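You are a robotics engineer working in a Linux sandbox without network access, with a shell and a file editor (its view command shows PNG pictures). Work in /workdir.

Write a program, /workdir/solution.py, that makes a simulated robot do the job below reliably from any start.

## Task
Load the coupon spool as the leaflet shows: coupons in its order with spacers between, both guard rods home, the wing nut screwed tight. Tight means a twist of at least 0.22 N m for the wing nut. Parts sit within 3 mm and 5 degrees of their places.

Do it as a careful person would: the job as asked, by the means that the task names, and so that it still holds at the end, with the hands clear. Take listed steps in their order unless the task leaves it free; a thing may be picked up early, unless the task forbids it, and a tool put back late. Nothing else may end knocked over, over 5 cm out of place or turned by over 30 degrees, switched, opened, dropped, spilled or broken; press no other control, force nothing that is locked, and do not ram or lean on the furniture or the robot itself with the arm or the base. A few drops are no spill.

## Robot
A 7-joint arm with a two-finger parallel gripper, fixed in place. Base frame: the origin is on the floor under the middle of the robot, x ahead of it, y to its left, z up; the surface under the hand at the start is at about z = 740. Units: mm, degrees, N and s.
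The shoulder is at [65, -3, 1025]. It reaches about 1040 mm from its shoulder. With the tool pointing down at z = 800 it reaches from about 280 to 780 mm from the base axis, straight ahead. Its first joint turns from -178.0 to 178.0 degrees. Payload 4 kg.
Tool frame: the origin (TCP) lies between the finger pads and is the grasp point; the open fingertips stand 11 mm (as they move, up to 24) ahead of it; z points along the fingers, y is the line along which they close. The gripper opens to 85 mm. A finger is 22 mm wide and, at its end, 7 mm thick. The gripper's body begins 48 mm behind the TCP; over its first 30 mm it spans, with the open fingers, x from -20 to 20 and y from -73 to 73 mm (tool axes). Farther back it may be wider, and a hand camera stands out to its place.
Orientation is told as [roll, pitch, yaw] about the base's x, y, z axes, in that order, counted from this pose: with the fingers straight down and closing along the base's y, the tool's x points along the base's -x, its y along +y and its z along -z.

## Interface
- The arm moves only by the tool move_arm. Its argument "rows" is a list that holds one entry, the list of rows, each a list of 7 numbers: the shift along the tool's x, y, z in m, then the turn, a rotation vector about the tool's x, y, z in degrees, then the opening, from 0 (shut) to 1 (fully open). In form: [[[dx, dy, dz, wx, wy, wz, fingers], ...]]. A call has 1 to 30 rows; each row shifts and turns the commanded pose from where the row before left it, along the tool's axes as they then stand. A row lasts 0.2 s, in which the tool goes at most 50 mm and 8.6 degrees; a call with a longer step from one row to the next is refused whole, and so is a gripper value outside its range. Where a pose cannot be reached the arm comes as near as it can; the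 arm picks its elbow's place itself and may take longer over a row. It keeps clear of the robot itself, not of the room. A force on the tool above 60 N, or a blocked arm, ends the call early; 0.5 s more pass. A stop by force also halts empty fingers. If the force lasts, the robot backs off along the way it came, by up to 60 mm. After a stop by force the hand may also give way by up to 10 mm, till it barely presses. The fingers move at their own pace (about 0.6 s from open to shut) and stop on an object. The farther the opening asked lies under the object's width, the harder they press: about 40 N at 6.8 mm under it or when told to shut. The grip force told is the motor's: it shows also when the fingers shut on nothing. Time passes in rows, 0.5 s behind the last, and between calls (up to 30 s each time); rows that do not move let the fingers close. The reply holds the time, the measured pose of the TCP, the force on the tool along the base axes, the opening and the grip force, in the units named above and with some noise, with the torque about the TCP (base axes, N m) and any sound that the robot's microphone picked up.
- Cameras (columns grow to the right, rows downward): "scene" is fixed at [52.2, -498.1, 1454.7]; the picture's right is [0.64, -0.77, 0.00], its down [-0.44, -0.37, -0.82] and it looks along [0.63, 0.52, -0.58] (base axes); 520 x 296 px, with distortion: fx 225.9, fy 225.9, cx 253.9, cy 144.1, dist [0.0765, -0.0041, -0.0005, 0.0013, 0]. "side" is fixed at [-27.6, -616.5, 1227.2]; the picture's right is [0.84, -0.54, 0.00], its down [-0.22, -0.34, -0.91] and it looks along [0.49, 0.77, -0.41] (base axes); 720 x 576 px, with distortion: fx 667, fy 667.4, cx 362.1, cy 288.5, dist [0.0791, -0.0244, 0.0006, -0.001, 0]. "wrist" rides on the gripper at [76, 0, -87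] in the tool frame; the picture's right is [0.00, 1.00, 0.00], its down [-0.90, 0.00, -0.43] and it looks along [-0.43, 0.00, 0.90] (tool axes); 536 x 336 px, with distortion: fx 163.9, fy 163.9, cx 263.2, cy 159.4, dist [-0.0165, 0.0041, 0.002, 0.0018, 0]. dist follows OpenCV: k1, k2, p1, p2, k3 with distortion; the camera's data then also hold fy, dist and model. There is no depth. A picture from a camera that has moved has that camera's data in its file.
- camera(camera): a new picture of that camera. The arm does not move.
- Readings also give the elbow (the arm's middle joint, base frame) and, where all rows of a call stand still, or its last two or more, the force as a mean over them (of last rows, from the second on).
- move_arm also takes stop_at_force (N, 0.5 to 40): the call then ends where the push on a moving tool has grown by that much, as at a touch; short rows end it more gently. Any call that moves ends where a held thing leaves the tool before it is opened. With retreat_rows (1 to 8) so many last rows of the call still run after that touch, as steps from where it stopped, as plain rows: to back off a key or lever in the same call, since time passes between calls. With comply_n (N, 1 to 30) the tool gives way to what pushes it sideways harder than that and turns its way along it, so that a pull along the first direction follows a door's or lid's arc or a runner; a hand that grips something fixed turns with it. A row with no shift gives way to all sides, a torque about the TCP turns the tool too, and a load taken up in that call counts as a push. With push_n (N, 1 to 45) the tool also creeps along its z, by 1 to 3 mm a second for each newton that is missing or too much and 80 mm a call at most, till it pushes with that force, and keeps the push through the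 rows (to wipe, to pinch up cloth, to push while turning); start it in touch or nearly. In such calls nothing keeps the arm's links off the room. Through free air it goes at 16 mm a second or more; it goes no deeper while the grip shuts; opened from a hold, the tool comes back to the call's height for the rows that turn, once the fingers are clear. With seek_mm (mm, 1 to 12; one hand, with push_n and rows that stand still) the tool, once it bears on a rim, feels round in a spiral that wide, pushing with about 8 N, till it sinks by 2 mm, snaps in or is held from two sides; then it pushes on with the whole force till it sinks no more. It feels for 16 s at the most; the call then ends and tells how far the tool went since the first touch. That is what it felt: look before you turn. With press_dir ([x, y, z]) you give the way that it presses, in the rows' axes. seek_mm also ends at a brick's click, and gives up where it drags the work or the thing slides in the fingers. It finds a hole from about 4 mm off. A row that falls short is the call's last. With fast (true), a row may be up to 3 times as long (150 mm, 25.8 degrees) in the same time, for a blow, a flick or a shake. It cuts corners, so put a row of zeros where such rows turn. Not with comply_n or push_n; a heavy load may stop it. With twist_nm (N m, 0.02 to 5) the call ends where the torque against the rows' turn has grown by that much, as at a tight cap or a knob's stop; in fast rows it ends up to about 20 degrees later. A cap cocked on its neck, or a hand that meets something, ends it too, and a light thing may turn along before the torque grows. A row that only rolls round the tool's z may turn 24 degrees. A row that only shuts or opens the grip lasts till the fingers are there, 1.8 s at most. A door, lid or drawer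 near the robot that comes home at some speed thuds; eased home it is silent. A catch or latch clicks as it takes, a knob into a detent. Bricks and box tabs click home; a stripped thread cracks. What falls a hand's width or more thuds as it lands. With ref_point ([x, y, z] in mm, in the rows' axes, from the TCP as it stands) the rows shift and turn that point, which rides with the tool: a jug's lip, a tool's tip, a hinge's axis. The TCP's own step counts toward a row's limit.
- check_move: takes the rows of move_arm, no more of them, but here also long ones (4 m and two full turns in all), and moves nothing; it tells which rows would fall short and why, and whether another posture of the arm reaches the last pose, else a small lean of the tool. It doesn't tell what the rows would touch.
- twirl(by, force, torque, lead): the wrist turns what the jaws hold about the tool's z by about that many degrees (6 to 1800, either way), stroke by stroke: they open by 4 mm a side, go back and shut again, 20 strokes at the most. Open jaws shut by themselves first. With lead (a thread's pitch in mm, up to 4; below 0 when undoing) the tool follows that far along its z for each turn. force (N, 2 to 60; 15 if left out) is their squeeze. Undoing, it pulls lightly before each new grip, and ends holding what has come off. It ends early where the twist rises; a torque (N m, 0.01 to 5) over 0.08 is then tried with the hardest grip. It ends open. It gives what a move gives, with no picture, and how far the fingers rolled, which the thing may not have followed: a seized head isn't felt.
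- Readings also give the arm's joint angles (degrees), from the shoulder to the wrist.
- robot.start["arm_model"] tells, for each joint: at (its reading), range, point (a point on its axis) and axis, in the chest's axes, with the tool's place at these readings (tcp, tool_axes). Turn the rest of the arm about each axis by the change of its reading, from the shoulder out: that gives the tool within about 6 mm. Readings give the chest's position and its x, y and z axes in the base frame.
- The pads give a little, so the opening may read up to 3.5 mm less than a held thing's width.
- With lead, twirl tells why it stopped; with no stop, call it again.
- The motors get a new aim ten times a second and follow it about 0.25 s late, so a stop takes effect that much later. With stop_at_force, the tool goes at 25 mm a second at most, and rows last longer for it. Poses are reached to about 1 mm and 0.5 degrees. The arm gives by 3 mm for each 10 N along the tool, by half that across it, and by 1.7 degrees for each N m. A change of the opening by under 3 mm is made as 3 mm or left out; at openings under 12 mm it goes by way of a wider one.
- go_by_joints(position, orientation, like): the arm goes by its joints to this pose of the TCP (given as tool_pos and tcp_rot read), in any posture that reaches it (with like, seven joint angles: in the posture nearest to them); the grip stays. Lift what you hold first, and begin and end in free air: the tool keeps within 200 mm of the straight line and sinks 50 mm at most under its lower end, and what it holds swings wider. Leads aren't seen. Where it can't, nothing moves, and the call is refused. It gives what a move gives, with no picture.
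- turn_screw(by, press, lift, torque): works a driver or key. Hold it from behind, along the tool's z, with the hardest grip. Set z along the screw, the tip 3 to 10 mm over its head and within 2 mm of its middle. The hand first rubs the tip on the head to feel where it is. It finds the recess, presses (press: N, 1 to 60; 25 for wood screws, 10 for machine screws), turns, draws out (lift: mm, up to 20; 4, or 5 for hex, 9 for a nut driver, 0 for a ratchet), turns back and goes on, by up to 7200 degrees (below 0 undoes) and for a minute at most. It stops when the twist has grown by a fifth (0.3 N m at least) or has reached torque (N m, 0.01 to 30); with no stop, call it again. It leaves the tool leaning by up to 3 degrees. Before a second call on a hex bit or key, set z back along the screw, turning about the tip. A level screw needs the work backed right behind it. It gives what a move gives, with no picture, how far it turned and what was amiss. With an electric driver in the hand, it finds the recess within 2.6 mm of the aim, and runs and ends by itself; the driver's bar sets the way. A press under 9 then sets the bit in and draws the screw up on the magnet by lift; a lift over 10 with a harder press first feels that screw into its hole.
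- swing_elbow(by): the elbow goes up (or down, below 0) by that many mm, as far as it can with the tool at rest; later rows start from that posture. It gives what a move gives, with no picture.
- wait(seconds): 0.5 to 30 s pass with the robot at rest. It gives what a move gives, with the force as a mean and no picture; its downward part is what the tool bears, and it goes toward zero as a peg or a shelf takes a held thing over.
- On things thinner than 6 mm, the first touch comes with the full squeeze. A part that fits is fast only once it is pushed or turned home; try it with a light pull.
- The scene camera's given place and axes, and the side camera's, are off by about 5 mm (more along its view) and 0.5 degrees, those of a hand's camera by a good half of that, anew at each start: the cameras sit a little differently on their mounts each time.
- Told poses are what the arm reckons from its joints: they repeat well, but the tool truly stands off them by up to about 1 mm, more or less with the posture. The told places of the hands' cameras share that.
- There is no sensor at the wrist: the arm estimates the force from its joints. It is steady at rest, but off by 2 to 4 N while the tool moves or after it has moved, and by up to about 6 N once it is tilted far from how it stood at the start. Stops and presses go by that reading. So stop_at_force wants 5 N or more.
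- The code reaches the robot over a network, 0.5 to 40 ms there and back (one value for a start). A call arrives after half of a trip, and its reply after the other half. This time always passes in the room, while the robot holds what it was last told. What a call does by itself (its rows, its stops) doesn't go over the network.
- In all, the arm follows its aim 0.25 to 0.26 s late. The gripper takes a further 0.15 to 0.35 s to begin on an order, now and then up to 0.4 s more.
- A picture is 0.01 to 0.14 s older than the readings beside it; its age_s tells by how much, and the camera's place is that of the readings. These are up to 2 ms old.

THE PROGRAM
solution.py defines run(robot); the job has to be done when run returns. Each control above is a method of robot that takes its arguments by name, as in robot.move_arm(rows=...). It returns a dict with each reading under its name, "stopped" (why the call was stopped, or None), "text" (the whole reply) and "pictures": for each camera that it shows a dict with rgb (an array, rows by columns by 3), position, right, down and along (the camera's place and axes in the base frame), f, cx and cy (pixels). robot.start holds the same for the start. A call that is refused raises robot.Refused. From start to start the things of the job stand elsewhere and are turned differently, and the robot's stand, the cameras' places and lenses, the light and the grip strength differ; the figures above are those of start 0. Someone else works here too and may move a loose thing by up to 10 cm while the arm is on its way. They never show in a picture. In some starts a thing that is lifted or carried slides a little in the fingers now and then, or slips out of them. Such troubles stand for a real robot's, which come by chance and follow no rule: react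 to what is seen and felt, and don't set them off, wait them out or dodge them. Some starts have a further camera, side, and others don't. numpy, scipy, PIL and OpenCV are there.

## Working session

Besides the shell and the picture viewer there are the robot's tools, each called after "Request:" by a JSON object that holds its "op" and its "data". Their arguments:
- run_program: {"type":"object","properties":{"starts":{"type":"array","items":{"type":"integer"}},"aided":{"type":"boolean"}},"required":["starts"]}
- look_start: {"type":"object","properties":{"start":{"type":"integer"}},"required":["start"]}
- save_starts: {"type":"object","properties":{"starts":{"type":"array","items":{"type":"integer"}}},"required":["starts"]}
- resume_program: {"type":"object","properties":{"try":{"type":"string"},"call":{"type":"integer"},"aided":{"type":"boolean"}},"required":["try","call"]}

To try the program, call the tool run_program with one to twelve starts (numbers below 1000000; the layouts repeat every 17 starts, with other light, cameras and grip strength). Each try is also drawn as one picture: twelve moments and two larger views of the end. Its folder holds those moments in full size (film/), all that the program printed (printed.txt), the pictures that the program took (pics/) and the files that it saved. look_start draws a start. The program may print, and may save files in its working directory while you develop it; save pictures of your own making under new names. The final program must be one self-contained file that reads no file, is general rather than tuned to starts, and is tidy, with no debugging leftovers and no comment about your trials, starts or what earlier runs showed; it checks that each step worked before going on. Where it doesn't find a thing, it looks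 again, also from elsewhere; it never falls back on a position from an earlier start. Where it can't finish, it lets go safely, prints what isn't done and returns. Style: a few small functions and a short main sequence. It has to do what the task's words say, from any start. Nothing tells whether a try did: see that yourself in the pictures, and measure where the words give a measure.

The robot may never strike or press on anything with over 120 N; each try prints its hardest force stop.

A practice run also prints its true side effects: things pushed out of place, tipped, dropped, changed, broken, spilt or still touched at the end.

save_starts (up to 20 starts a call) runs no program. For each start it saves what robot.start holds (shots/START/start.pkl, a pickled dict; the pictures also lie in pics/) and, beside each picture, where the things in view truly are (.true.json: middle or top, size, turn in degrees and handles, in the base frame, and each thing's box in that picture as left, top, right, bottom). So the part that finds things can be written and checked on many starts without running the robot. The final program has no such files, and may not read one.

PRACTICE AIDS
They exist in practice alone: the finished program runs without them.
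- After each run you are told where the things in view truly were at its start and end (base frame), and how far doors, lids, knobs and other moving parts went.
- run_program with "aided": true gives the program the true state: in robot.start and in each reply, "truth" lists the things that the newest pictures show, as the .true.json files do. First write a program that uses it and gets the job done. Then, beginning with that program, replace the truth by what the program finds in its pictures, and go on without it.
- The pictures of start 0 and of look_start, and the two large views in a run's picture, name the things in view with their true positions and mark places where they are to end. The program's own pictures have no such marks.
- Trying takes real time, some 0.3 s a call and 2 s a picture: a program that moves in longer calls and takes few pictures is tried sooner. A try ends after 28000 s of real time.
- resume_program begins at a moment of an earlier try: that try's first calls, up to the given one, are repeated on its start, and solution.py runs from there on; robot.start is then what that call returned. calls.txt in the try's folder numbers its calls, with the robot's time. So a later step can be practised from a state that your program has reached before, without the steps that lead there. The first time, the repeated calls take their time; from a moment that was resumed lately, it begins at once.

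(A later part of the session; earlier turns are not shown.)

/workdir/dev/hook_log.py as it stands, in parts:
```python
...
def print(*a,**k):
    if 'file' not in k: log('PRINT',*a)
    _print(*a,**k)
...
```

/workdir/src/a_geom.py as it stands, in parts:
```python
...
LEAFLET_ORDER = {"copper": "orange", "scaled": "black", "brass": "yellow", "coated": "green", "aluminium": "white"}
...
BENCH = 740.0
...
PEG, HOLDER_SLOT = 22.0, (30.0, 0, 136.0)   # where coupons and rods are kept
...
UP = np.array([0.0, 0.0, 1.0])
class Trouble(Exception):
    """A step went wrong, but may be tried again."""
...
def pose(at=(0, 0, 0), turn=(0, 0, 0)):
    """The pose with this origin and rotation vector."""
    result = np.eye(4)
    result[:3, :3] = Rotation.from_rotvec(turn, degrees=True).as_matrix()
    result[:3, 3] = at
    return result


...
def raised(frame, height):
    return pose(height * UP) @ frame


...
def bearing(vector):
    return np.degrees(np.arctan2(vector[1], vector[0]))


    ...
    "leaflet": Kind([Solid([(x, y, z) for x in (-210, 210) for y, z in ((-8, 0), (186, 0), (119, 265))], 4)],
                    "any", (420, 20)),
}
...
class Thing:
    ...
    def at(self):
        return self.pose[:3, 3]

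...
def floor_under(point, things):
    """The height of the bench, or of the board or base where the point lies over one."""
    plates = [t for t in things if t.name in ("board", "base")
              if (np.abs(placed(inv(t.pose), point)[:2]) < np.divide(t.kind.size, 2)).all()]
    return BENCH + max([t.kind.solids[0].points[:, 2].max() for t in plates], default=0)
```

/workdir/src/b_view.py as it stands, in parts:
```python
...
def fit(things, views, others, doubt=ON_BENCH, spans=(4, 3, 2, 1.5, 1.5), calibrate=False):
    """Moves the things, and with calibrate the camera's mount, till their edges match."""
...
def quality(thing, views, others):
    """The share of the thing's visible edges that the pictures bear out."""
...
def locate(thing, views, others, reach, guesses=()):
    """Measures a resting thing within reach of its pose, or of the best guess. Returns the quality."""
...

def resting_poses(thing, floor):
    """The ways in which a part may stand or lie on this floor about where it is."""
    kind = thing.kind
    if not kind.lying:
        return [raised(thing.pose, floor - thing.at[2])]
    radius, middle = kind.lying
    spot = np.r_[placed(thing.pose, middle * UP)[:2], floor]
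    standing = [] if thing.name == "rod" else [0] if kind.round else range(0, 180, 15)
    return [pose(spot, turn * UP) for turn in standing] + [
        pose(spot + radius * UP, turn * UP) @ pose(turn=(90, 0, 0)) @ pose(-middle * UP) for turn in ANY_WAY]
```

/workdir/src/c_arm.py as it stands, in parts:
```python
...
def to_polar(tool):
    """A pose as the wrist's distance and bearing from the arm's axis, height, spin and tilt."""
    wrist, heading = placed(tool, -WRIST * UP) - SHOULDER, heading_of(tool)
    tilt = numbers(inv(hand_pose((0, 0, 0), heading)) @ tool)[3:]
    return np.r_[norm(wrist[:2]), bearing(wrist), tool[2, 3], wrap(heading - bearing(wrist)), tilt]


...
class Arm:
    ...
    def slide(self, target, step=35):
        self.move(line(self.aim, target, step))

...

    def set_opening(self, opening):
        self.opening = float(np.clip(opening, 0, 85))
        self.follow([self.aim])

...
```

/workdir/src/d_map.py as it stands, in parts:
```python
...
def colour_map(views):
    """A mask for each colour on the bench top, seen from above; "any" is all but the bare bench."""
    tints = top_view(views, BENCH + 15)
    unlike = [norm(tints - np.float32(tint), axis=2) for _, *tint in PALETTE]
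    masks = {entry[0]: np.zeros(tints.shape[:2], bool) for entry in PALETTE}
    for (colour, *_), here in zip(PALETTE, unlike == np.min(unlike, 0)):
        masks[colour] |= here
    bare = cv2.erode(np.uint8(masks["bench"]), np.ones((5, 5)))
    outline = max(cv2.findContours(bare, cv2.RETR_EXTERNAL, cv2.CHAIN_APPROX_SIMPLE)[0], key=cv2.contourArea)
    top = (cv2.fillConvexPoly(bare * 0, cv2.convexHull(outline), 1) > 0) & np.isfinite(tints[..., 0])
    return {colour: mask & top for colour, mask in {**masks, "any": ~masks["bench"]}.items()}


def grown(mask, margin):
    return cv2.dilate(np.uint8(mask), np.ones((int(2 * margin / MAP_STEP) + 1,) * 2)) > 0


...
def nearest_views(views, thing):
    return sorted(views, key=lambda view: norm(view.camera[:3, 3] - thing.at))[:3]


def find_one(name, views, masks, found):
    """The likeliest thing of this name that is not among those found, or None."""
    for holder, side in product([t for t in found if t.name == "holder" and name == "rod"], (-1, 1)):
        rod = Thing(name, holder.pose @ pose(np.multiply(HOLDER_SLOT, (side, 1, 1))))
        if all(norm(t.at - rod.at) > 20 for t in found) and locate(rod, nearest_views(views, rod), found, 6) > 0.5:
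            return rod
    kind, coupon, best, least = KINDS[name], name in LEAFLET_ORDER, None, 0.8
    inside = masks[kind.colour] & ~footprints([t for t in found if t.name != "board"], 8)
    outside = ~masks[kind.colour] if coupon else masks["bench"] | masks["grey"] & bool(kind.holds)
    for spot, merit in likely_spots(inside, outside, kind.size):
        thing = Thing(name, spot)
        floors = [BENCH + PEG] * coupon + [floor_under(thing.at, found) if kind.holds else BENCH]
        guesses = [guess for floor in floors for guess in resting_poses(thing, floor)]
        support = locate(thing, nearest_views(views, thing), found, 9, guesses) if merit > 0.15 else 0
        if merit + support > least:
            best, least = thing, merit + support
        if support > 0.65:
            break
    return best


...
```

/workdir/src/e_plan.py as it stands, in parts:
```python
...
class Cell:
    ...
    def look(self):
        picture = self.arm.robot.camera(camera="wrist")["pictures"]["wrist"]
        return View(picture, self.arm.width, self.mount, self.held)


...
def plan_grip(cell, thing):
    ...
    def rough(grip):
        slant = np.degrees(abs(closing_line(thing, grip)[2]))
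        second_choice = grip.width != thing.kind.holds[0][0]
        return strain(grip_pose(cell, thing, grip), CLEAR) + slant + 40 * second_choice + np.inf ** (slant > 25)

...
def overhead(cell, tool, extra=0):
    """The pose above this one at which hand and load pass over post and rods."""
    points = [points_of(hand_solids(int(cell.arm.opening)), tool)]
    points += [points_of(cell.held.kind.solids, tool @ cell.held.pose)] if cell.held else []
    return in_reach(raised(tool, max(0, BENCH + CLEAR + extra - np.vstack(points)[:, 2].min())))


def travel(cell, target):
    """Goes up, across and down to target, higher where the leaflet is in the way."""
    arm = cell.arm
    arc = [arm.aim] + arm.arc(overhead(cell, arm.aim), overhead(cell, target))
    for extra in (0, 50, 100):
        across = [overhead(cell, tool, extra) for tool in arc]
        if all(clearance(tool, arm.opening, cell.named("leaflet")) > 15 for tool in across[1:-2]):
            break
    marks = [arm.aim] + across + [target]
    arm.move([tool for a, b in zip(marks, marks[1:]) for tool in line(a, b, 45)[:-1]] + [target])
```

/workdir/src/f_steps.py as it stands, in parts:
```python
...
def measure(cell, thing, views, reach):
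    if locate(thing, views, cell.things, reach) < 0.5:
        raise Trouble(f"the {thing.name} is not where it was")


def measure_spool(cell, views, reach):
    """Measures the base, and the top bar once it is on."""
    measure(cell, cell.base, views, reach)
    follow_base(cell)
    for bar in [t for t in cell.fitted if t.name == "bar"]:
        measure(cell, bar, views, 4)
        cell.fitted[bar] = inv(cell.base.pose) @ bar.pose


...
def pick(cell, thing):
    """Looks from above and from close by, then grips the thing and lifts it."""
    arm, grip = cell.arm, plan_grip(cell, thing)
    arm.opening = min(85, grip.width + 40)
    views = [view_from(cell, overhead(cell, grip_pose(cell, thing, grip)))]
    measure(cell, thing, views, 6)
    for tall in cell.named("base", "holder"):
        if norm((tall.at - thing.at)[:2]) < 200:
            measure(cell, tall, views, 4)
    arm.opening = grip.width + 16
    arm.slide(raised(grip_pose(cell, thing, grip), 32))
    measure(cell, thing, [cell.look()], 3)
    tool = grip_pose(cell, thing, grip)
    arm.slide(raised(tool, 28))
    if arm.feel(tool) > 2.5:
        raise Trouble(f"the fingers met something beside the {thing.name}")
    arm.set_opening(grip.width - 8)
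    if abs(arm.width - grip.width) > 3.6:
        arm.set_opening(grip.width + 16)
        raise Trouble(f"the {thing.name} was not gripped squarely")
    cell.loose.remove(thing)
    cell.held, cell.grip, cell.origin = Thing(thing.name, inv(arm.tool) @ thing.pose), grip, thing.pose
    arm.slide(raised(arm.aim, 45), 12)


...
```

View /workdir/tmp/a.png

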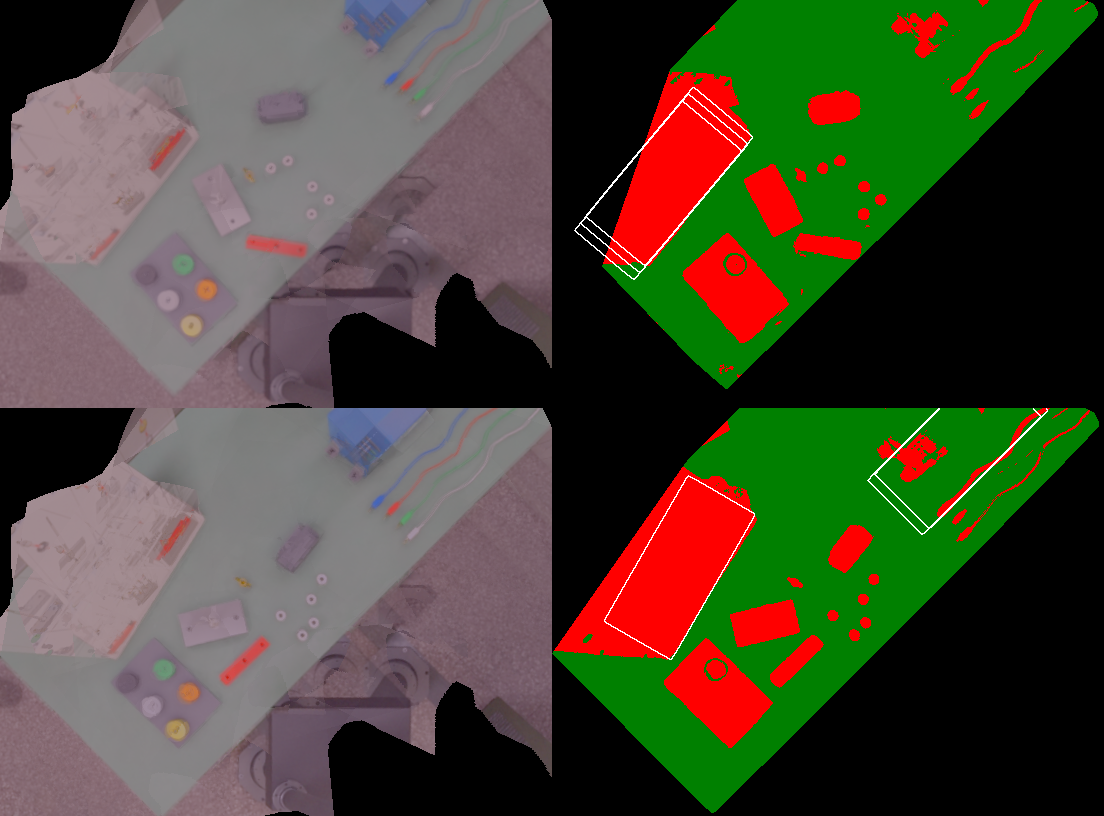

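```bash
cd /workdir && python3 - <<'EOF'
import re
def sub(f,a,b,n=1):
    s=open(f).read(); assert s.count(a)>=1,(f,a); open(f,'w').write(s.replace(a,b,n))
sub('src/a_geom.py','''                    "any", (420, 20)),''','''                    "bulky", (420, 20)),''')
sub('src/d_map.py','''    return {colour: mask & top for colour, mask in {**masks, "any": ~masks["bench"]}.items()}''',
'''    masks["any"] = ~masks["bench"]
    masks["bulky"] = grown(~grown(masks["bench"], 20), 20)
    return {colour: mask & top for colour, mask in masks.items()}''')
sub('src/c_arm.py','''    def set_opening(self''','''    def unwind(self):
        """Puts the elbow back over the line from shoulder to wrist; long ways let it drift aside."""
        _, azimuth, _, spin, *_ = to_polar(self.tool)
        self.reading = self.robot.go_by_joints(position=self.reading["tool_pos"], orientation=self.reading["tcp_rot"],
                                               like=[azimuth, 15, 0, 95, 0, 65, spin])
        self.aim = self.tool

    def set_opening(self''')
sub('src/e_plan.py','''    arm = cell.arm
    arc =''','''    arm = cell.arm
    if abs(arm.reading["joint angles"][2]) > (55 if cell.held else 30):
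        arm.slide(overhead(cell, arm.aim, 100))
        arm.unwind()
    arc =''')
sub('src/e_plan.py',"+ np.inf ** (slant > 25)","+ (np.inf if slant > 25 else 0)")
sub('src/b_view.py','''def resting_poses(thing, floor):
    """The ways in which a part may stand or lie on this floor about where it is."""
    kind = thing.kind
    if not kind.lying:
        return [raised(thing.pose, floor - thing.at[2])]
''','''def resting_poses(thing, others):
    """The ways in which a thing may stand or lie about where it is."""
    kind = thing.kind
    floor = floor_under(thing.at, others) if kind.holds else BENCH
    if not kind.lying:
        floors = [floor] + [BENCH + PEG] * (thing.name in LEAFLET_ORDER)
        return [pose((*thing.at[:2], z), bearing(thing.pose[:3, 0]) * UP) for z in floors]
''')
sub('src/d_map.py','''        floors = [BENCH + PEG] * coupon + [floor_under(thing.at, found) if kind.holds else BENCH]
        guesses = [guess for floor in floors for guess in resting_poses(thing, floor)]
        support = locate(thing, nearest_views(views, thing), found, 9, guesses) if merit > 0.15 else 0
''','''        support = merit > 0.15 and locate(thing, nearest_views(views, thing), found, 9, resting_poses(thing, found))
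''')
sub('src/f_steps.py','''def measure_spool(''','''def measure_part(cell, part, views, reach):
    """Measures a loose part. One that fell may lie otherwise than it seemed from afar, or aslant."""
    support = locate(part, views, cell.things, reach)
    if support < 0.7:
        others = [t for t in cell.things if t is not part]
        trials = [Thing(part.name, part.pose) for _ in range(2)]
        locate(trials[0], views, others, reach + 3, resting_poses(part, others))
        fit(trials[1:], views, others, np.array([8, 8, 8, 15, 15, 8]), (8, 6, 4, 3, 2, 1.5, 1.5))
        for trial in trials:
            if quality(trial, views, others) > support + 0.08:
                part.pose, support = trial.pose, quality(trial, views, others)
    if support < 0.5:
        raise Trouble(f"the {part.name} is not where it was")


def measure_spool(''')
sub('src/f_steps.py','''    measure(cell, thing, views, 6)
''','''    measure_part(cell, thing, views, 6)
''')
sub('src/f_steps.py','''    measure(cell, thing, [cell.look()], 3)
''','''    measure_part(cell, thing, [cell.look()], 3)
''')
EOF
dev/build.sh hook_log
```

```text
1119 solution.py
```

Request:
{"op": "run_program", "data": {"starts": [0,1,2], "aided": true}}

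```text
start 0: the program ran to its end; ended at 18 s after 21 calls; force stops 0; side effects: none; picture: runs/021_start0/film.png
truly, at the start (base frame, mm): spool base middle [475.0, 111.0, 817.0], turned -95.0 degrees; copper disc coupon middle [442.0, 294.0, 764.0], turned 98.0 degrees; spool spacer middle [302.0, 62.0, 747.0], turned 104.0 degrees; scaled disc coupon middle [554.0, 397.0, 764.0], turned 98.0 degrees; spool spacer middle [364.0, 30.0, 747.0], turned 80.0 degrees; brass disc coupon middle [388.0, 373.0, 764.0], turned 98.0 degrees; spool spacer middle [283.0, -127.0, 747.0], turned 113.0 degrees; coated disc coupon middle [525.0, 305.0, 764.0], turned 98.0 degrees; spool spacer middle [288.0, -57.0, 747.0], turned 94.0 degrees; aluminium disc coupon middle [471.0, 385.0, 764.0], turned 98.0 degrees; spool spacer middle [424.0, -128.0, 747.0], turned -120.0 degrees; top bar middle [572.0, 23.0, 745.0], turned -94.0 degrees; guard rod middle [499.0, -121.0, 818.0], turned 80.0 degrees; guard rod middle [489.0, -180.0, 818.0], turned 80.0 degrees; wing nut middle [425.0, -26.0, 752.0], turned -6.0 degrees; coupon peg board middle [477.0, 342.0, 754.0], turned -82.0 degrees
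truly, at the end (base frame, mm): spool base middle [475.0, 111.0, 817.0], turned -95.0 degrees; copper disc coupon middle [442.0, 294.0, 764.0], turned 98.0 degrees; spool spacer middle [302.0, 62.0, 747.0], turned 104.0 degrees; scaled disc coupon middle [554.0, 397.0, 764.0], turned 98.0 degrees; spool spacer middle [364.0, 30.0, 747.0], turned 80.0 degrees; brass disc coupon middle [388.0, 373.0, 764.0], turned 98.0 degrees; spool spacer middle [283.0, -127.0, 747.0], turned 113.0 degrees; coated disc coupon middle [525.0, 305.0, 764.0], turned 98.0 degrees; spool spacer middle [288.0, -57.0, 747.0], turned 94.0 degrees; aluminium disc coupon middle [471.0, 385.0, 764.0], turned 98.0 degrees; spool spacer middle [424.0, -128.0, 747.0], turned -120.0 degrees; top bar middle [572.0, 23.0, 745.0], turned -94.0 degrees; guard rod middle [499.0, -121.0, 818.0], turned 80.0 degrees; guard rod middle [489.0, -180.0, 818.0], turned 80.0 degrees; wing nut middle [425.0, -26.0, 752.0], turned -6.0 degrees; rod holder middle [493.0, -149.0, 760.0], turned -100.0 degrees
Trouble with the copper: it found no way there; nothing moved
Trouble with the copper: it found no way there; nothing moved
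Trouble with the copper: it found no way there; nothing moved
Trouble with the copper: it found no way there; nothing moved
Trouble with the copper: it found no way there; nothing moved
Trouble with the copper: it found no way there; nothing moved
Not done: copper, spacer, scaled, spacer, brass, spacer, coated, spacer, aluminium, spacer, bar, rod, rod, nut, tightening; the copper could not be done.

start 1: the program ran to its end; ended at 592 s after 387 calls; force stops 0; side effects: none; picture: runs/021_start1/film.png
truly, at the start (base frame, mm): spool base middle [468.0, 369.0, 817.0], turned 54.0 degrees; copper disc coupon middle [305.0, 532.0, 764.0], turned 104.0 degrees; spool spacer middle [487.0, 127.0, 747.0], turned 100.0 degrees; scaled disc coupon middle [406.0, 647.0, 764.0], turned 104.0 degrees; spool spacer middle [614.0, 225.0, 747.0], turned 105.0 degrees; brass disc coupon middle [243.0, 605.0, 764.0], turned 104.0 degrees; spool spacer middle [701.0, 122.0, 747.0], turned 148.0 degrees; coated disc coupon middle [387.0, 553.0, 764.0], turned 104.0 degrees; spool spacer middle [649.0, 277.0, 747.0], turned 143.0 degrees; aluminium disc coupon middle [325.0, 626.0, 764.0], turned 104.0 degrees; spool spacer middle [560.0, 279.0, 747.0], turned 159.0 degrees; top bar middle [381.0, 254.0, 745.0], turned 135.0 degrees; guard rod middle [754.0, 272.0, 818.0], turned 108.0 degrees; guard rod middle [772.0, 215.0, 818.0], turned 108.0 degrees; wing nut middle [576.0, 357.0, 752.0], turned 26.0 degrees; coupon peg board middle [335.0, 585.0, 754.0], turned -76.0 degrees
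truly, at the end (base frame, mm): spool base middle [468.0, 369.0, 817.0], turned 54.0 degrees; copper disc coupon middle [468.0, 370.0, 773.0], turned 88.0 degrees; spool spacer middle [468.0, 369.0, 783.0], turned 143.0 degrees; scaled disc coupon middle [468.0, 370.0, 792.0], turned 88.0 degrees; spool spacer middle [467.0, 370.0, 821.0], turned 130.0 degrees; brass disc coupon middle [467.0, 369.0, 811.0], turned 74.0 degrees; spool spacer middle [467.0, 370.0, 859.0], turned 179.0 degrees; coated disc coupon middle [467.0, 370.0, 830.0], turned 90.0 degrees; spool spacer middle [468.0, 370.0, 840.0], turned 143.0 degrees; aluminium disc coupon middle [468.0, 370.0, 849.0], turned 89.0 degrees; spool spacer middle [467.0, 369.0, 802.0], turned 168.0 degrees; top bar middle [467.0, 369.0, 873.0], turned -118.0 degrees; guard rod middle [754.0, 271.0, 818.0], turned 108.0 degrees; guard rod middle [437.0, 318.0, 821.0], turned 39.0 degrees; wing nut middle [576.0, 357.0, 752.0], turned 26.0 degrees
Trouble with the rod: the rod would not go on
Trouble with the rod: the arm fell short of its aim
Trouble with the rod: the bar is not where it was
Trouble with the rod: the bar is not where it was
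Trouble with the rod: the bar is not where it was
Trouble with the rod: the arm fell short of its aim
Not done: rod, rod, nut, tightening; the rod could not be done.

start 2: the program ran to its end; ended at 408 s after 275 calls; force stops 0; side effects: none; picture: runs/021_start2/film.png
truly, at the start (base frame, mm): spool base middle [634.0, 19.0, 817.0], turned 166.0 degrees; copper disc coupon middle [565.0, 293.0, 764.0], turned 82.0 degrees; spool spacer middle [445.0, -60.0, 747.0], turned -13.0 degrees; scaled disc coupon middle [701.0, 362.0, 764.0], turned 82.0 degrees; spool spacer middle [493.0, -71.0, 747.0], turned 102.0 degrees; brass disc coupon middle [534.0, 384.0, 764.0], turned 82.0 degrees; spool spacer middle [590.0, -254.0, 747.0], turned 104.0 degrees; coated disc coupon middle [648.0, 282.0, 764.0], turned 82.0 degrees; spool spacer middle [536.0, -113.0, 747.0], turned 85.0 degrees; aluminium disc coupon middle [617.0, 373.0, 764.0], turned 82.0 degrees; spool spacer middle [606.0, -168.0, 747.0], turned 115.0 degrees; top bar middle [444.0, 79.0, 745.0], turned 99.0 degrees; guard rod middle [710.0, -198.0, 818.0], turned 90.0 degrees; guard rod middle [710.0, -258.0, 818.0], turned 90.0 degrees; wing nut middle [646.0, -107.0, 752.0], turned 7.0 degrees; rod holder middle [708.0, -227.0, 760.0], turned -90.0 degrees
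truly, at the end (base frame, mm): spool base middle [634.0, 19.0, 817.0], turned 166.0 degrees; copper disc coupon middle [634.0, 19.0, 773.0], turned 61.0 degrees; spool spacer middle [633.0, 20.0, 783.0], turned 5.0 degrees; scaled disc coupon middle [634.0, 18.0, 792.0], turned 62.0 degrees; spool spacer middle [633.0, 19.0, 802.0], turned 126.0 degrees; brass disc coupon middle [633.0, 19.0, 811.0], turned 40.0 degrees; spool spacer middle [633.0, 19.0, 859.0], turned 156.0 degrees; coated disc coupon middle [633.0, 19.0, 830.0], turned 64.0 degrees; spool spacer middle [634.0, 19.0, 821.0], turned 89.0 degrees; aluminium disc coupon middle [634.0, 19.0, 849.0], turned 58.0 degrees; spool spacer middle [634.0, 19.0, 840.0], turned -180.0 degrees; top bar middle [634.0, 19.0, 871.0], turned -10.0 degrees; guard rod middle [693.0, 7.0, 819.0], turned 106.0 degrees; guard rod middle [706.0, -255.0, 818.0], turned 90.0 degrees; wing nut middle [646.0, -107.0, 752.0], turned 7.0 degrees
Trouble with the rod: the arm was stopped: stopped in row 4: the held thing left the tool; the commanded pose is now the measured one
Trouble with the rod: the arm fell short of its aim
Trouble with the rod: it found no way there; nothing moved
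Trouble with the rod: it found no way there; nothing moved
Trouble with the rod: it found no way there; nothing moved
Trouble with the rod: it found no way there; nothing moved
Not done: rod, nut, tightening; the rod could not be done.
```

```bash
cd /workdir && cut -c1-200 runs/021_start0/log.txt | head -12; echo; grep -h -B1 "go_by_joints" runs/021_start1/log.txt runs/021_start2/log.txt | cut -c1-330 | sed 's/{.*like/like/' | head -24; echo; awk '/> fit_part bar/{f=1} f' runs/021_start1/log.txt | cut -c1-210 | head -90
```

```text
[0] > survey 0
[1]     mv 16  [34.0, 305.1, 1059.6] [-0.2, 20.0, -85.0] F [-0.4, 1.1, 0.1] w 85.2 0.1 j [73, -14, -15, 119, -7, 55, 10] t 3.8 
[3]     mv 10  [235.4, 250.2, 1060.1] [0.2, 19.9, -124.9] F [-0.6, 0.4, -0.3] w 85.2 0.1 j [54, -14, -1, 119, 0, 55, 1] t 6.3 
[5]     mv 10  [355.2, 78.7, 1060.3] [0.0, 20.1, -165.0] F [-0.4, 0.3, -2.3] w 85.2 0.1 j [36, -16, 16, 120, 7, 55, -9] t 8.9 
[7]     mv 10  [337.0, -129.9, 1060.1] [-0.1, 20.0, 154.9] F [-0.1, 1.0, -1.5] w 85.2 0.0 j [18, -18, 30, 120, 16, 57, -19] t 11.5 
[9]     mv 2  [337.1, -129.8, 1060.1] [-0.1, 20.0, 154.9] F [0.0, 1.1, -1.5] w 85.2 0.0 j [18, -18, 30, 120, 16, 57, -19] t 12.4 
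[9] PRINT Trouble with the copper: it found no way there; nothing moved
[9] > survey 1
[10]     mv 2  [337.1, -129.8, 1060.2] [-0.1, 20.0, 154.9] F [-0.1, 0.9, -1.5] w 85.2 0.0 j [18, -18, 30, 120, 16, 57, -19] t 13.4 
[10] PRINT Trouble with the copper: it found no way there; nothing moved
[10] > survey 2
[11]     mv 2  [337.1, -129.8, 1060.2] [-0.1, 20.0, 154.9] F [-0.1, 1.0, -1.5] w 85.2 0.0 j [18, -18, 30, 120, 16, 57, -19] t 14.3 

[11]     mv 2  [572.9, -186.7, 1060.0] [-0.2, 20.0, 159.7] F [-0.4, 1.2, -2.2] w 85.2 0.1 j [11, 22, 45, 86, -22, 60, 17] t 15.2 
[12]     mv go_by_joints like': [np.float64(-20.071056828577213), 15, 0, 95, 0, 65, np.float64(-0.1605388974288644)]} [572.6, -186.9, 1060.3] [0.0, 19.9, 159.7] F [1.4, 0.9, -2.8] w 85.2 0.1 j [-13, 18, 10, 85, -5, 57, 4] t 17.5 
--
[27]     mv 4  [468.4, 373.0, 1036.7] [0.1, 0.1, -27.8] F [1.1, 1.7, -1.2] w 85.2 0.0 j [23, 40, -42, 59, 26, 89, 94] t 55.4 
[28]     mv go_by_joints like': [np.float64(42.33432734675751), 15, 0, 95, 0, 65, np.float64(109.86549812022866)]} [468.5, 372.7, 1036.6] [-0.2, 0.1, -27.7] F [-0.2, 0.3, -0.7] w 85.2 0.0 j [51, 35, 18, 60, -10, 86, 117] t 58.9 
--
[46]     mv 6  [468.7, 370.0, 1036.9] [-0.5, 1.4, -137.6] F [1.2, 0.3, -1.1] w 85.2 0.1 j [63, 37, 43, 63, -25, 87, 17] t 84.0 
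[47]     mv go_by_joints like': [np.float64(41.866374961812014), 15, 0, 95, 0, 65, np.float64(0.5458414371914557)]} [469.0, 369.7, 1036.4] [-0.5, 1.2, -137.5] F [0.6, 0.8, 0.0] w 85.2 0.1 j [52, 34, 21, 63, -12, 84, 9] t 85.7 
--
[285]     mv 2  [364.8, 10.6, 1059.9] [-0.2, 20.0, -178.2] F [1.6, 0.8, -2.2] w 85.2 0.1 j [48, -19, 32, 120, 17, 58, -21] t 414.3 
[286]     mv go_by_joints like': [np.float64(1.7823376306726595), 15, 0, 95, 0, 65, np.float64(0.08606664332128844)]} [364.5, 10.3, 1060.0] [-0.1, 19.8, -178.1] F [0.7, 1.5, -1.2] w 85.2 0.1 j [-6, -14, -5, 119, -3, 55, 4] t 417.4 
--
[303]     mv 4  [437.9, 318.9, 1046.0] [0.4, 0.1, -49.9] F [1.6, 1.7, -0.8] w 55.9 0.1 j [18, 30, -38, 72, 18, 83, 76] t 447.0 
[304]     mv go_by_joints like': [np.float64(40.0974485083935), 15, 0, 95, 0, 65, np.float64(90.00185334891796)]} [438.3, 318.9, 1045.9] [0.5, 0.2, -49.7] F [1.0, 0.5, -1.6] w 55.9 0.1 j [48, 26, 14, 74, -6, 81, 95] t 450.1 
--
[338]     mv 4  [436.5, 319.7, 1039.8] [0.9, 20.3, 144.6] F [2.1, 0.2, -1.5] w 85.2 0.1 j [72, 27, 31, 80, 7, 74, -82] t 500.6 
[339]     mv go_by_joints like': [np.float64(52.92240205537146), 15, 0, 95, 0, 65, np.float64(-88.63466673343419)]} [436.8, 319.3, 1040.0] [1.0, 20.3, 144.6] F [0.9, 0.3, -2.5] w 85.2 0.2 j [63, 25, 16, 79, 14, 76, -88] t 502.0 
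--
[372]     mv 2  [588.0, -141.1, 1059.9] [-0.1, 19.9, 165.0] F [1.7, 0.9, -0.6] w 85.2 0.1 j [14, 22, 43, 86, -21, 59, 17] t 558.4 
[373]     mv go_by_joints like': [np.float64(-15.022960636605678), 15, 0, 95, 0, 65, np.float64(0.05699862218457952)]} [588.0, -141.4, 1059.8] [0.1, 19.8, 165.0] F [0.9, 0.8, -1.7] w 85.2 0.0 j [-11, 19, 5, 85, -2, 57, 2] t 560.8 
--
[382]     mv 2  [106.8, 543.6, 1060.9] [0.2, 20.1, -94.9] F [1.3, 1.9, 0.8] w 85.2 0.2 j [64, 21, -31, 84, 16, 58, -12] t 580.5 
[383]     mv go_by_joints like': [np.float64(85.21558673563791), 15, 0, 95, 0, 65, np.float64(-0.18431892074605116)]} [106.7, 543.3, 1060.7] [0.2, 20.2, -94.9] F [-0.1, 3.4, 0.0] w 85.2 0.1 j [92, 18, 10, 85, -4, 57, 3] t 583.0 
--

[220] > fit_part bar False
[220] > pick bar
[220] > plan_grip bar
[220] < plan_grip Grip(width=32, middle=5, depth=3.5, way=270, lean=0)
[221]     mv 15  [381.9, 254.5, 940.8] [0.2, 0.0, 135.1] F [2.7, 0.8, -1.7] w 72.5 0.1 j [70, 24, 44, 103, -19, 60, -64] t 324.0 
[222]   q bar 1.00 at [381.22 253.54 739.95] tilt 0.0 yaw -44.9 err [ 0.22 -0.46 -0.04] true tilt 0 yaw 135.0 
[222]   q base 0.64 at [468.15 371.04 738.63] tilt 0.0 yaw -125.5 err [ 0.17  2.04 -1.62] true tilt 0 yaw 54.0 
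[223]     mv 6  [381.3, 252.7, 796.4] [0.2, 0.0, 135.1] F [0.9, 1.9, -0.4] w 48.5 0.1 j [62, 38, 34, 113, -33, 39, -51] t 325.9 
[224]   q bar 0.93 at [381.45 252.98 739.84] tilt 0.0 yaw -44.9 err [ 0.45 -1.02 -0.15] true tilt 0 yaw 135.0 
[225]     mv 2  [381.2, 252.7, 792.7] [0.2, 0.0, 135.1] F [1.1, 0.6, 1.0] w 48.5 0.1 j [61, 38, 34, 114, -34, 38, -51] t 326.9 
[226]     mv 7 {'stop_at_force': 7} [381.1, 253.1, 764.7] [0.2, 0.0, 135.1] F [1.1, 0.4, -0.5] w 48.5 0.1 j [59, 42, 30, 114, -37, 34, -48] t 328.9 
[227]     mv 1  [381.1, 253.0, 764.8] [0.2, 0.0, 135.1] F [1.2, 0.5, -0.4] w 31.9 36.0 j [59, 42, 30, 114, -37, 34, -48] t 330.8 
[228]     mv 5  [381.1, 252.5, 810.2] [0.2, 0.0, 135.1] F [1.1, 0.5, -1.7] w 31.9 36.2 j [62, 36, 35, 113, -32, 40, -53] t 332.3 
[228] > line_up
[229]     mv 20  [512.3, 339.2, 941.0] [0.0, -0.2, -122.2] F [0.8, 0.3, 0.1] w 31.9 36.2 j [45, 40, 16, 69, -11, 72, 28] t 336.9 
[230]   q base 0.82 at [467.97 369.55 738.62] tilt 0.0 yaw -125.8 err [-0.01  0.54 -1.63] true tilt 0 yaw 54.0 
[230]   q bar 0.83 at [512.41 339.27 914.95] tilt 0.8 yaw 57.7 err [ 0.43  0.33 -1.04] true tilt 0 yaw -122.0 HELD
[231]     mv 3  [467.4, 369.2, 941.9] [-0.1, 0.8, -122.0] F [1.8, 1.4, -1.6] w 31.9 36.0 j [50, 37, 15, 74, -10, 69, 24] t 338.1 
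[232]     mv 3  [467.8, 369.6, 928.4] [-0.1, 0.9, -122.0] F [0.8, 1.8, 1.1] w 31.9 36.2 j [51, 38, 16, 76, -11, 67, 24] t 339.4 
[233]   q base 0.88 at [467.94 369.59 738.61] tilt 0.0 yaw -125.8 err [-0.04  0.59 -1.64] true tilt 0 yaw 54.0 
[234]     mv 2  [467.8, 369.2, 925.1] [-0.1, 0.8, -122.0] F [1.5, 0.8, -0.7] w 31.9 36.4 j [51, 38, 16, 76, -11, 67, 24] t 340.4 
[234] < line_up 180
[234] > lower 180
[235]     mv 8 {'stop_at_force': 8} [468.0, 369.2, 890.8] [-0.1, 0.8, -122.0] F [2.4, -0.1, -0.4] w 31.9 36.3 j [51, 40, 16, 79, -12, 62, 25] t 342.7 
[235] < lower True
[235] > let_go
[236]     mv 1  [468.0, 369.2, 890.9] [-0.1, 0.8, -122.0] F [2.3, -0.1, 0.0] w 44.4 0.0 j [51, 40, 16, 79, -12, 62, 25] t 343.8 
[237]     mv 4  [468.1, 369.5, 920.8] [-0.1, 0.8, -122.0] F [1.2, -0.7, -1.3] w 44.4 0.1 j [51, 38, 16, 76, -11, 66, 24] t 345.1 
[237] > confirm bar
[238]     mv 6  [468.2, 369.7, 940.1] [-0.1, 0.1, -137.8] F [1.2, 0.9, -0.7] w 85.2 0.1 j [52, 38, 19, 74, -13, 70, 9] t 346.9 
[239]   q base 0.67 at [467.8  369.54 738.6 ] tilt 0.0 yaw -125.9 err [-0.18  0.53 -1.65] true tilt 0 yaw 54.0 
[239]   q bar 0.94 at [467.98 369.25 863.6 ] tilt 0.0 yaw -122.1 err [ 0.98  0.25 -2.39] true tilt 0 yaw -122.0 
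[239] < confirm True
[239] > fit_part rod False
[239] > pick rod
[239] > plan_grip rod
[239] < plan_grip Grip(width=16, middle=9, depth=7, way=0, lean=24)
[240]     mv 14  [766.8, 212.0, 947.8] [-0.2, 24.1, -162.7] F [1.1, 1.5, -0.7] w 56.4 0.0 j [27, 48, 24, 59, -24, 53, 14] t 351.2 
[241]   q rod 1.00 at [773.86 214.29 875.93] tilt 4.4 yaw -72.2 err [-2.52 -1.45  0.1 ] true tilt 1 yaw 108.0 
[241]   q holder 0.80 at [761.63 244.5  739.91] tilt 0.0 yaw -72.5 err [ 0.63  0.5  -0.09] true tilt 0 yaw -72.0 
[242]     mv 2  [768.0, 212.1, 936.2] [-0.1, 24.1, -162.2] F [0.5, 1.7, 0.4] w 32.4 0.0 j [27, 49, 24, 59, -24, 52, 15] t 352.7 
[243]   q rod 1.00 at [773.63 214.32 875.92] tilt 6.3 yaw -71.9 err [-4.51 -2.17  0.27] true tilt 1 yaw 108.0 
[244]     mv 2  [768.5, 212.1, 932.9] [-0.1, 24.1, -162.3] F [0.3, 1.4, 0.2] w 32.4 0.0 j [26, 49, 24, 60, -24, 51, 15] t 353.7 
[245]     mv 7 {'stop_at_force': 7} [767.7, 211.8, 904.3] [-0.1, 24.0, -161.8] F [0.8, 1.1, -0.2] w 32.4 0.1 j [26, 50, 22, 62, -25, 48, 17] t 355.6 
[246]     mv 1  [767.7, 211.8, 904.6] [-0.1, 24.0, -161.8] F [0.9, 1.1, 0.3] w 16.1 22.3 j [26, 50, 22, 62, -25, 48, 17] t 356.8 
[247]     mv 5  [768.4, 212.2, 949.2] [-0.1, 24.0, -161.8] F [0.4, 0.4, 0.0] w 16.1 23.1 j [26, 48, 23, 58, -24, 54, 15] t 358.3 
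[247] > line_up
[248]     mv 20  [388.4, 342.8, 1056.0] [-1.7, 29.0, -156.7] F [1.2, 0.4, -0.2] w 16.1 22.3 j [79, 6, 27, 106, 14, 43, -37] t 362.9 
[249]   q base 0.95 at [468.84 370.51 738.6 ] tilt 0.0 yaw -125.9 err [ 0.87  1.51 -1.65] true tilt 0 yaw 54.0 
[249]   q bar 0.97 at [468.68 369.82 863.6 ] tilt 0.0 yaw -122.0 err [ 1.68  0.82 -2.39] true tilt 0 yaw -122.0 
[249]   q rod 0.86 at [ 396.38  346.99 1028.4 ] tilt 2.4 yaw -66.0 err [-3.71 -2.79  0.45] true tilt 4 yaw 113.0 HELD
[250]     mv 3  [432.8, 310.7, 1055.3] [-1.6, 29.7, -156.6] F [0.5, 1.4, 0.1] w 16.1 22.6 j [71, 6, 29, 107, 8, 40, -24] t 364.2 
[251]     mv 3  [432.9, 311.0, 1040.7] [-1.6, 29.7, -156.6] F [0.6, 2.0, 0.4] w 16.1 22.1 j [75, 7, 34, 109, 6, 37, -23] t 365.3 
[252]   q base 0.97 at [468.62 370.48 738.6 ] tilt 0.0 yaw -125.9 err [ 0.65  1.47 -1.65] true tilt 0 yaw 54.0 
[252]   q bar 0.97 at [468.84 369.93 863.61] tilt 0.0 yaw -122.0 err [ 1.84  0.93 -2.38] true tilt 0 yaw -122.0 
[253]     mv 2  [432.7, 311.4, 1038.0] [-1.6, 29.7, -156.6] F [0.8, 0.2, 0.2] w 16.1 22.2 j [75, 8, 34, 109, 6, 36, -23] t 366.5 
[253] < line_up 60
[253] > lower 60
[254]     mv 28 {'stop_at_force': 8} [433.4, 312.6, 1024.5] [-1.7, 29.5, -156.6] F [0.1, 1.0, 1.7] w 16.1 22.5 j [74, 9, 33, 110, 5, 34, -23] t 368.8 STOP stopped in row 6: the force on the tool changed by as m
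[255]     mv 3  [433.1, 311.6, 1037.3] [-1.7, 29.5, -156.7] F [0.8, 0.0, -1.5] w 16.1 22.7 j [74, 8, 33, 109, 6, 36, -23] t 370.0 
[255] < lower False
[255] > line_up
[256]     mv 7  [390.6, 341.2, 1054.4] [-2.0, 29.8, -141.7] F [0.1, 2.2, 0.5] w 16.1 22.4 j [74, 4, 28, 109, 0, 37, -7] t 371.9 
[257]   q base 0.99 at [468.54 370.64 738.6 ] tilt 0.0 yaw -126.2 err [ 0.56  1.64 -1.65] true tilt 0 yaw 54.0 
[257]   q bar 0.95 at [469.14 370.79 863.62] tilt 0.0 yaw -121.5 err [ 1.14  0.79 -2.37] true tilt 0 yaw -121.0 
[257]   q rod 0.88 at [ 397.22  347.3  1026.81] tilt 2.6 yaw -50.9 err [-3.44 -4.83 -0.13] true tilt 5 yaw 128.0 HELD
[258]     mv 3  [437.5, 309.6, 1054.4] [-3.1, 31.0, -142.8] F [-0.4, 1.7, -0.9] w 16.1 22.1 j [65, 5, 30, 109, -11, 36, 10] t 373.2 
[259]     mv 3  [436.8, 310.1, 1040.3] [-3.1, 31.0, -142.7] F [-0.1, 2.3, 1.6] w 16.1 22.4 j [64, 6, 30, 110, -13, 34, 12] t 374.4 
[260]   q base 0.97 at [468.55 370.75 738.6 ] tilt 0.0 yaw -126.1 err [ 0.57  1.74 -1.65] true tilt 0 yaw 54.0 
[260]   q bar 0.96 at [469.31 370.92 863.62] tilt 0.0 yaw -121.5 err [ 1.31  0.92 -2.37] true tilt 0 yaw -121.0 
[261]     mv 2  [436.5, 310.1, 1036.8] [-3.1, 30.9, -142.7] F [-0.9, 1.9, 0.6] w 16.1 23.4 j [64, 6, 30, 111, -13, 33, 12] t 375.5 
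[261] < line_up 75
[261] > lower 75
[262]     mv 28 {'stop_at_force': 8} [437.2, 310.8, 1025.2] [-3.0, 31.1, -142.2] F [-0.5, 3.1, 1.8] w 16.1 22.3 j [62, 7, 28, 112, -16, 31, 15] t 377.7 STOP stopped in row 5: the force on the tool changed by as
[263]     mv 3  [436.4, 310.5, 1036.7] [-3.0, 31.0, -142.2] F [0.5, 2.4, -0.8] w 16.1 22.6 j [63, 6, 29, 111, -14, 33, 13] t 378.9 
[263] < lower False
[263] > line_up
[264]     mv 9  [391.1, 347.0, 1054.2] [-1.8, 29.9, -171.7] F [1.6, 0.3, 0.4] w 16.1 22.6 j [90, 10, 35, 103, 20, 48, -58] t 381.6 
[265]   q base 0.98 at [469.23 370.58 738.6 ] tilt 0.0 yaw -125.8 err [ 1.25  1.58 -1.65] true tilt 0 yaw 54.0 
[265]   q bar 0.94 at [469.34 370.5  863.62] tilt 0.0 yaw -121.5 err [ 1.34  0.5  -2.37] true tilt 0 yaw -121.0 
[265]   q rod 0.85 at [ 400.33  348.99 1026.96] tilt 1.5 yaw -81.0 err [-3.05 -2.33  0.98] true tilt 4 yaw 98.0 HELD
[266]     mv 3  [434.9, 314.4, 1054.4] [-2.5, 29.7, -172.0] F [0.4, 1.8, -2.0] w 16.1 22.3 j [81, 10, 36, 104, 15, 44, -47] t 382.9 
[267]     mv 3  [434.1, 314.6, 1040.0] [-2.5, 29.6, -172.0] F [0.1, 1.0, -1.1] w 16.1 22.4 j [81, 11, 36, 106, 15, 42, -48] t 384.1 
[268]   q base 0.96 at [468.91 370.67 738.6 ] tilt 0.0 yaw -125.9 err [ 0.93  1.66 -1.65] true tilt 0 yaw 54.0 
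[268]   q bar 0.96 at [469.44 370.67 863.63] tilt 0.0 yaw -121.4 err [ 1.44  0.67 -2.36] true tilt 0 yaw -121.0 
[269]     mv 2  [434.6, 314.4, 1037.1] [-2.6, 29.2, -172.1] F [0.4, 1.1, -1.4] w 16.1 22.3 j [80, 11, 36, 106, 14, 42, -47] t 385.3 
[269] < line_up 45
[269] > lower 45
[270]     mv 28 {'stop_at_force': 8} [434.2, 314.4, 1024.4] [-3.0, 29.4, -172.3] F [0.9, 0.1, 1.2] w 16.1 22.6 j [80, 12, 35, 107, 14, 39, -48] t 387.4 STOP stopped in row 5: the force on the tool changed by as
[271]     mv 3  [434.2, 314.3, 1038.0] [-2.9, 29.4, -172.2] F [0.7, 1.4, -1.8] w 16.1 22.0 j [80, 11, 35, 106, 14, 41, -47] t 388.6 
```

```bash
cd /workdir && ls runs/021_start1/tiles*; python3 -c "
import cv2,numpy as np
a=cv2.imread('runs/021_start1/tiles2.jpg'); print(a.shape); cv2.imwrite('tmp/a.png',a[:960])"
```

```text
runs/021_start1/tiles0.jpg
runs/021_start1/tiles1.jpg
runs/021_start1/tiles2.jpg
runs/021_start1/tiles3.jpg
(1200, 1920, 3)
```

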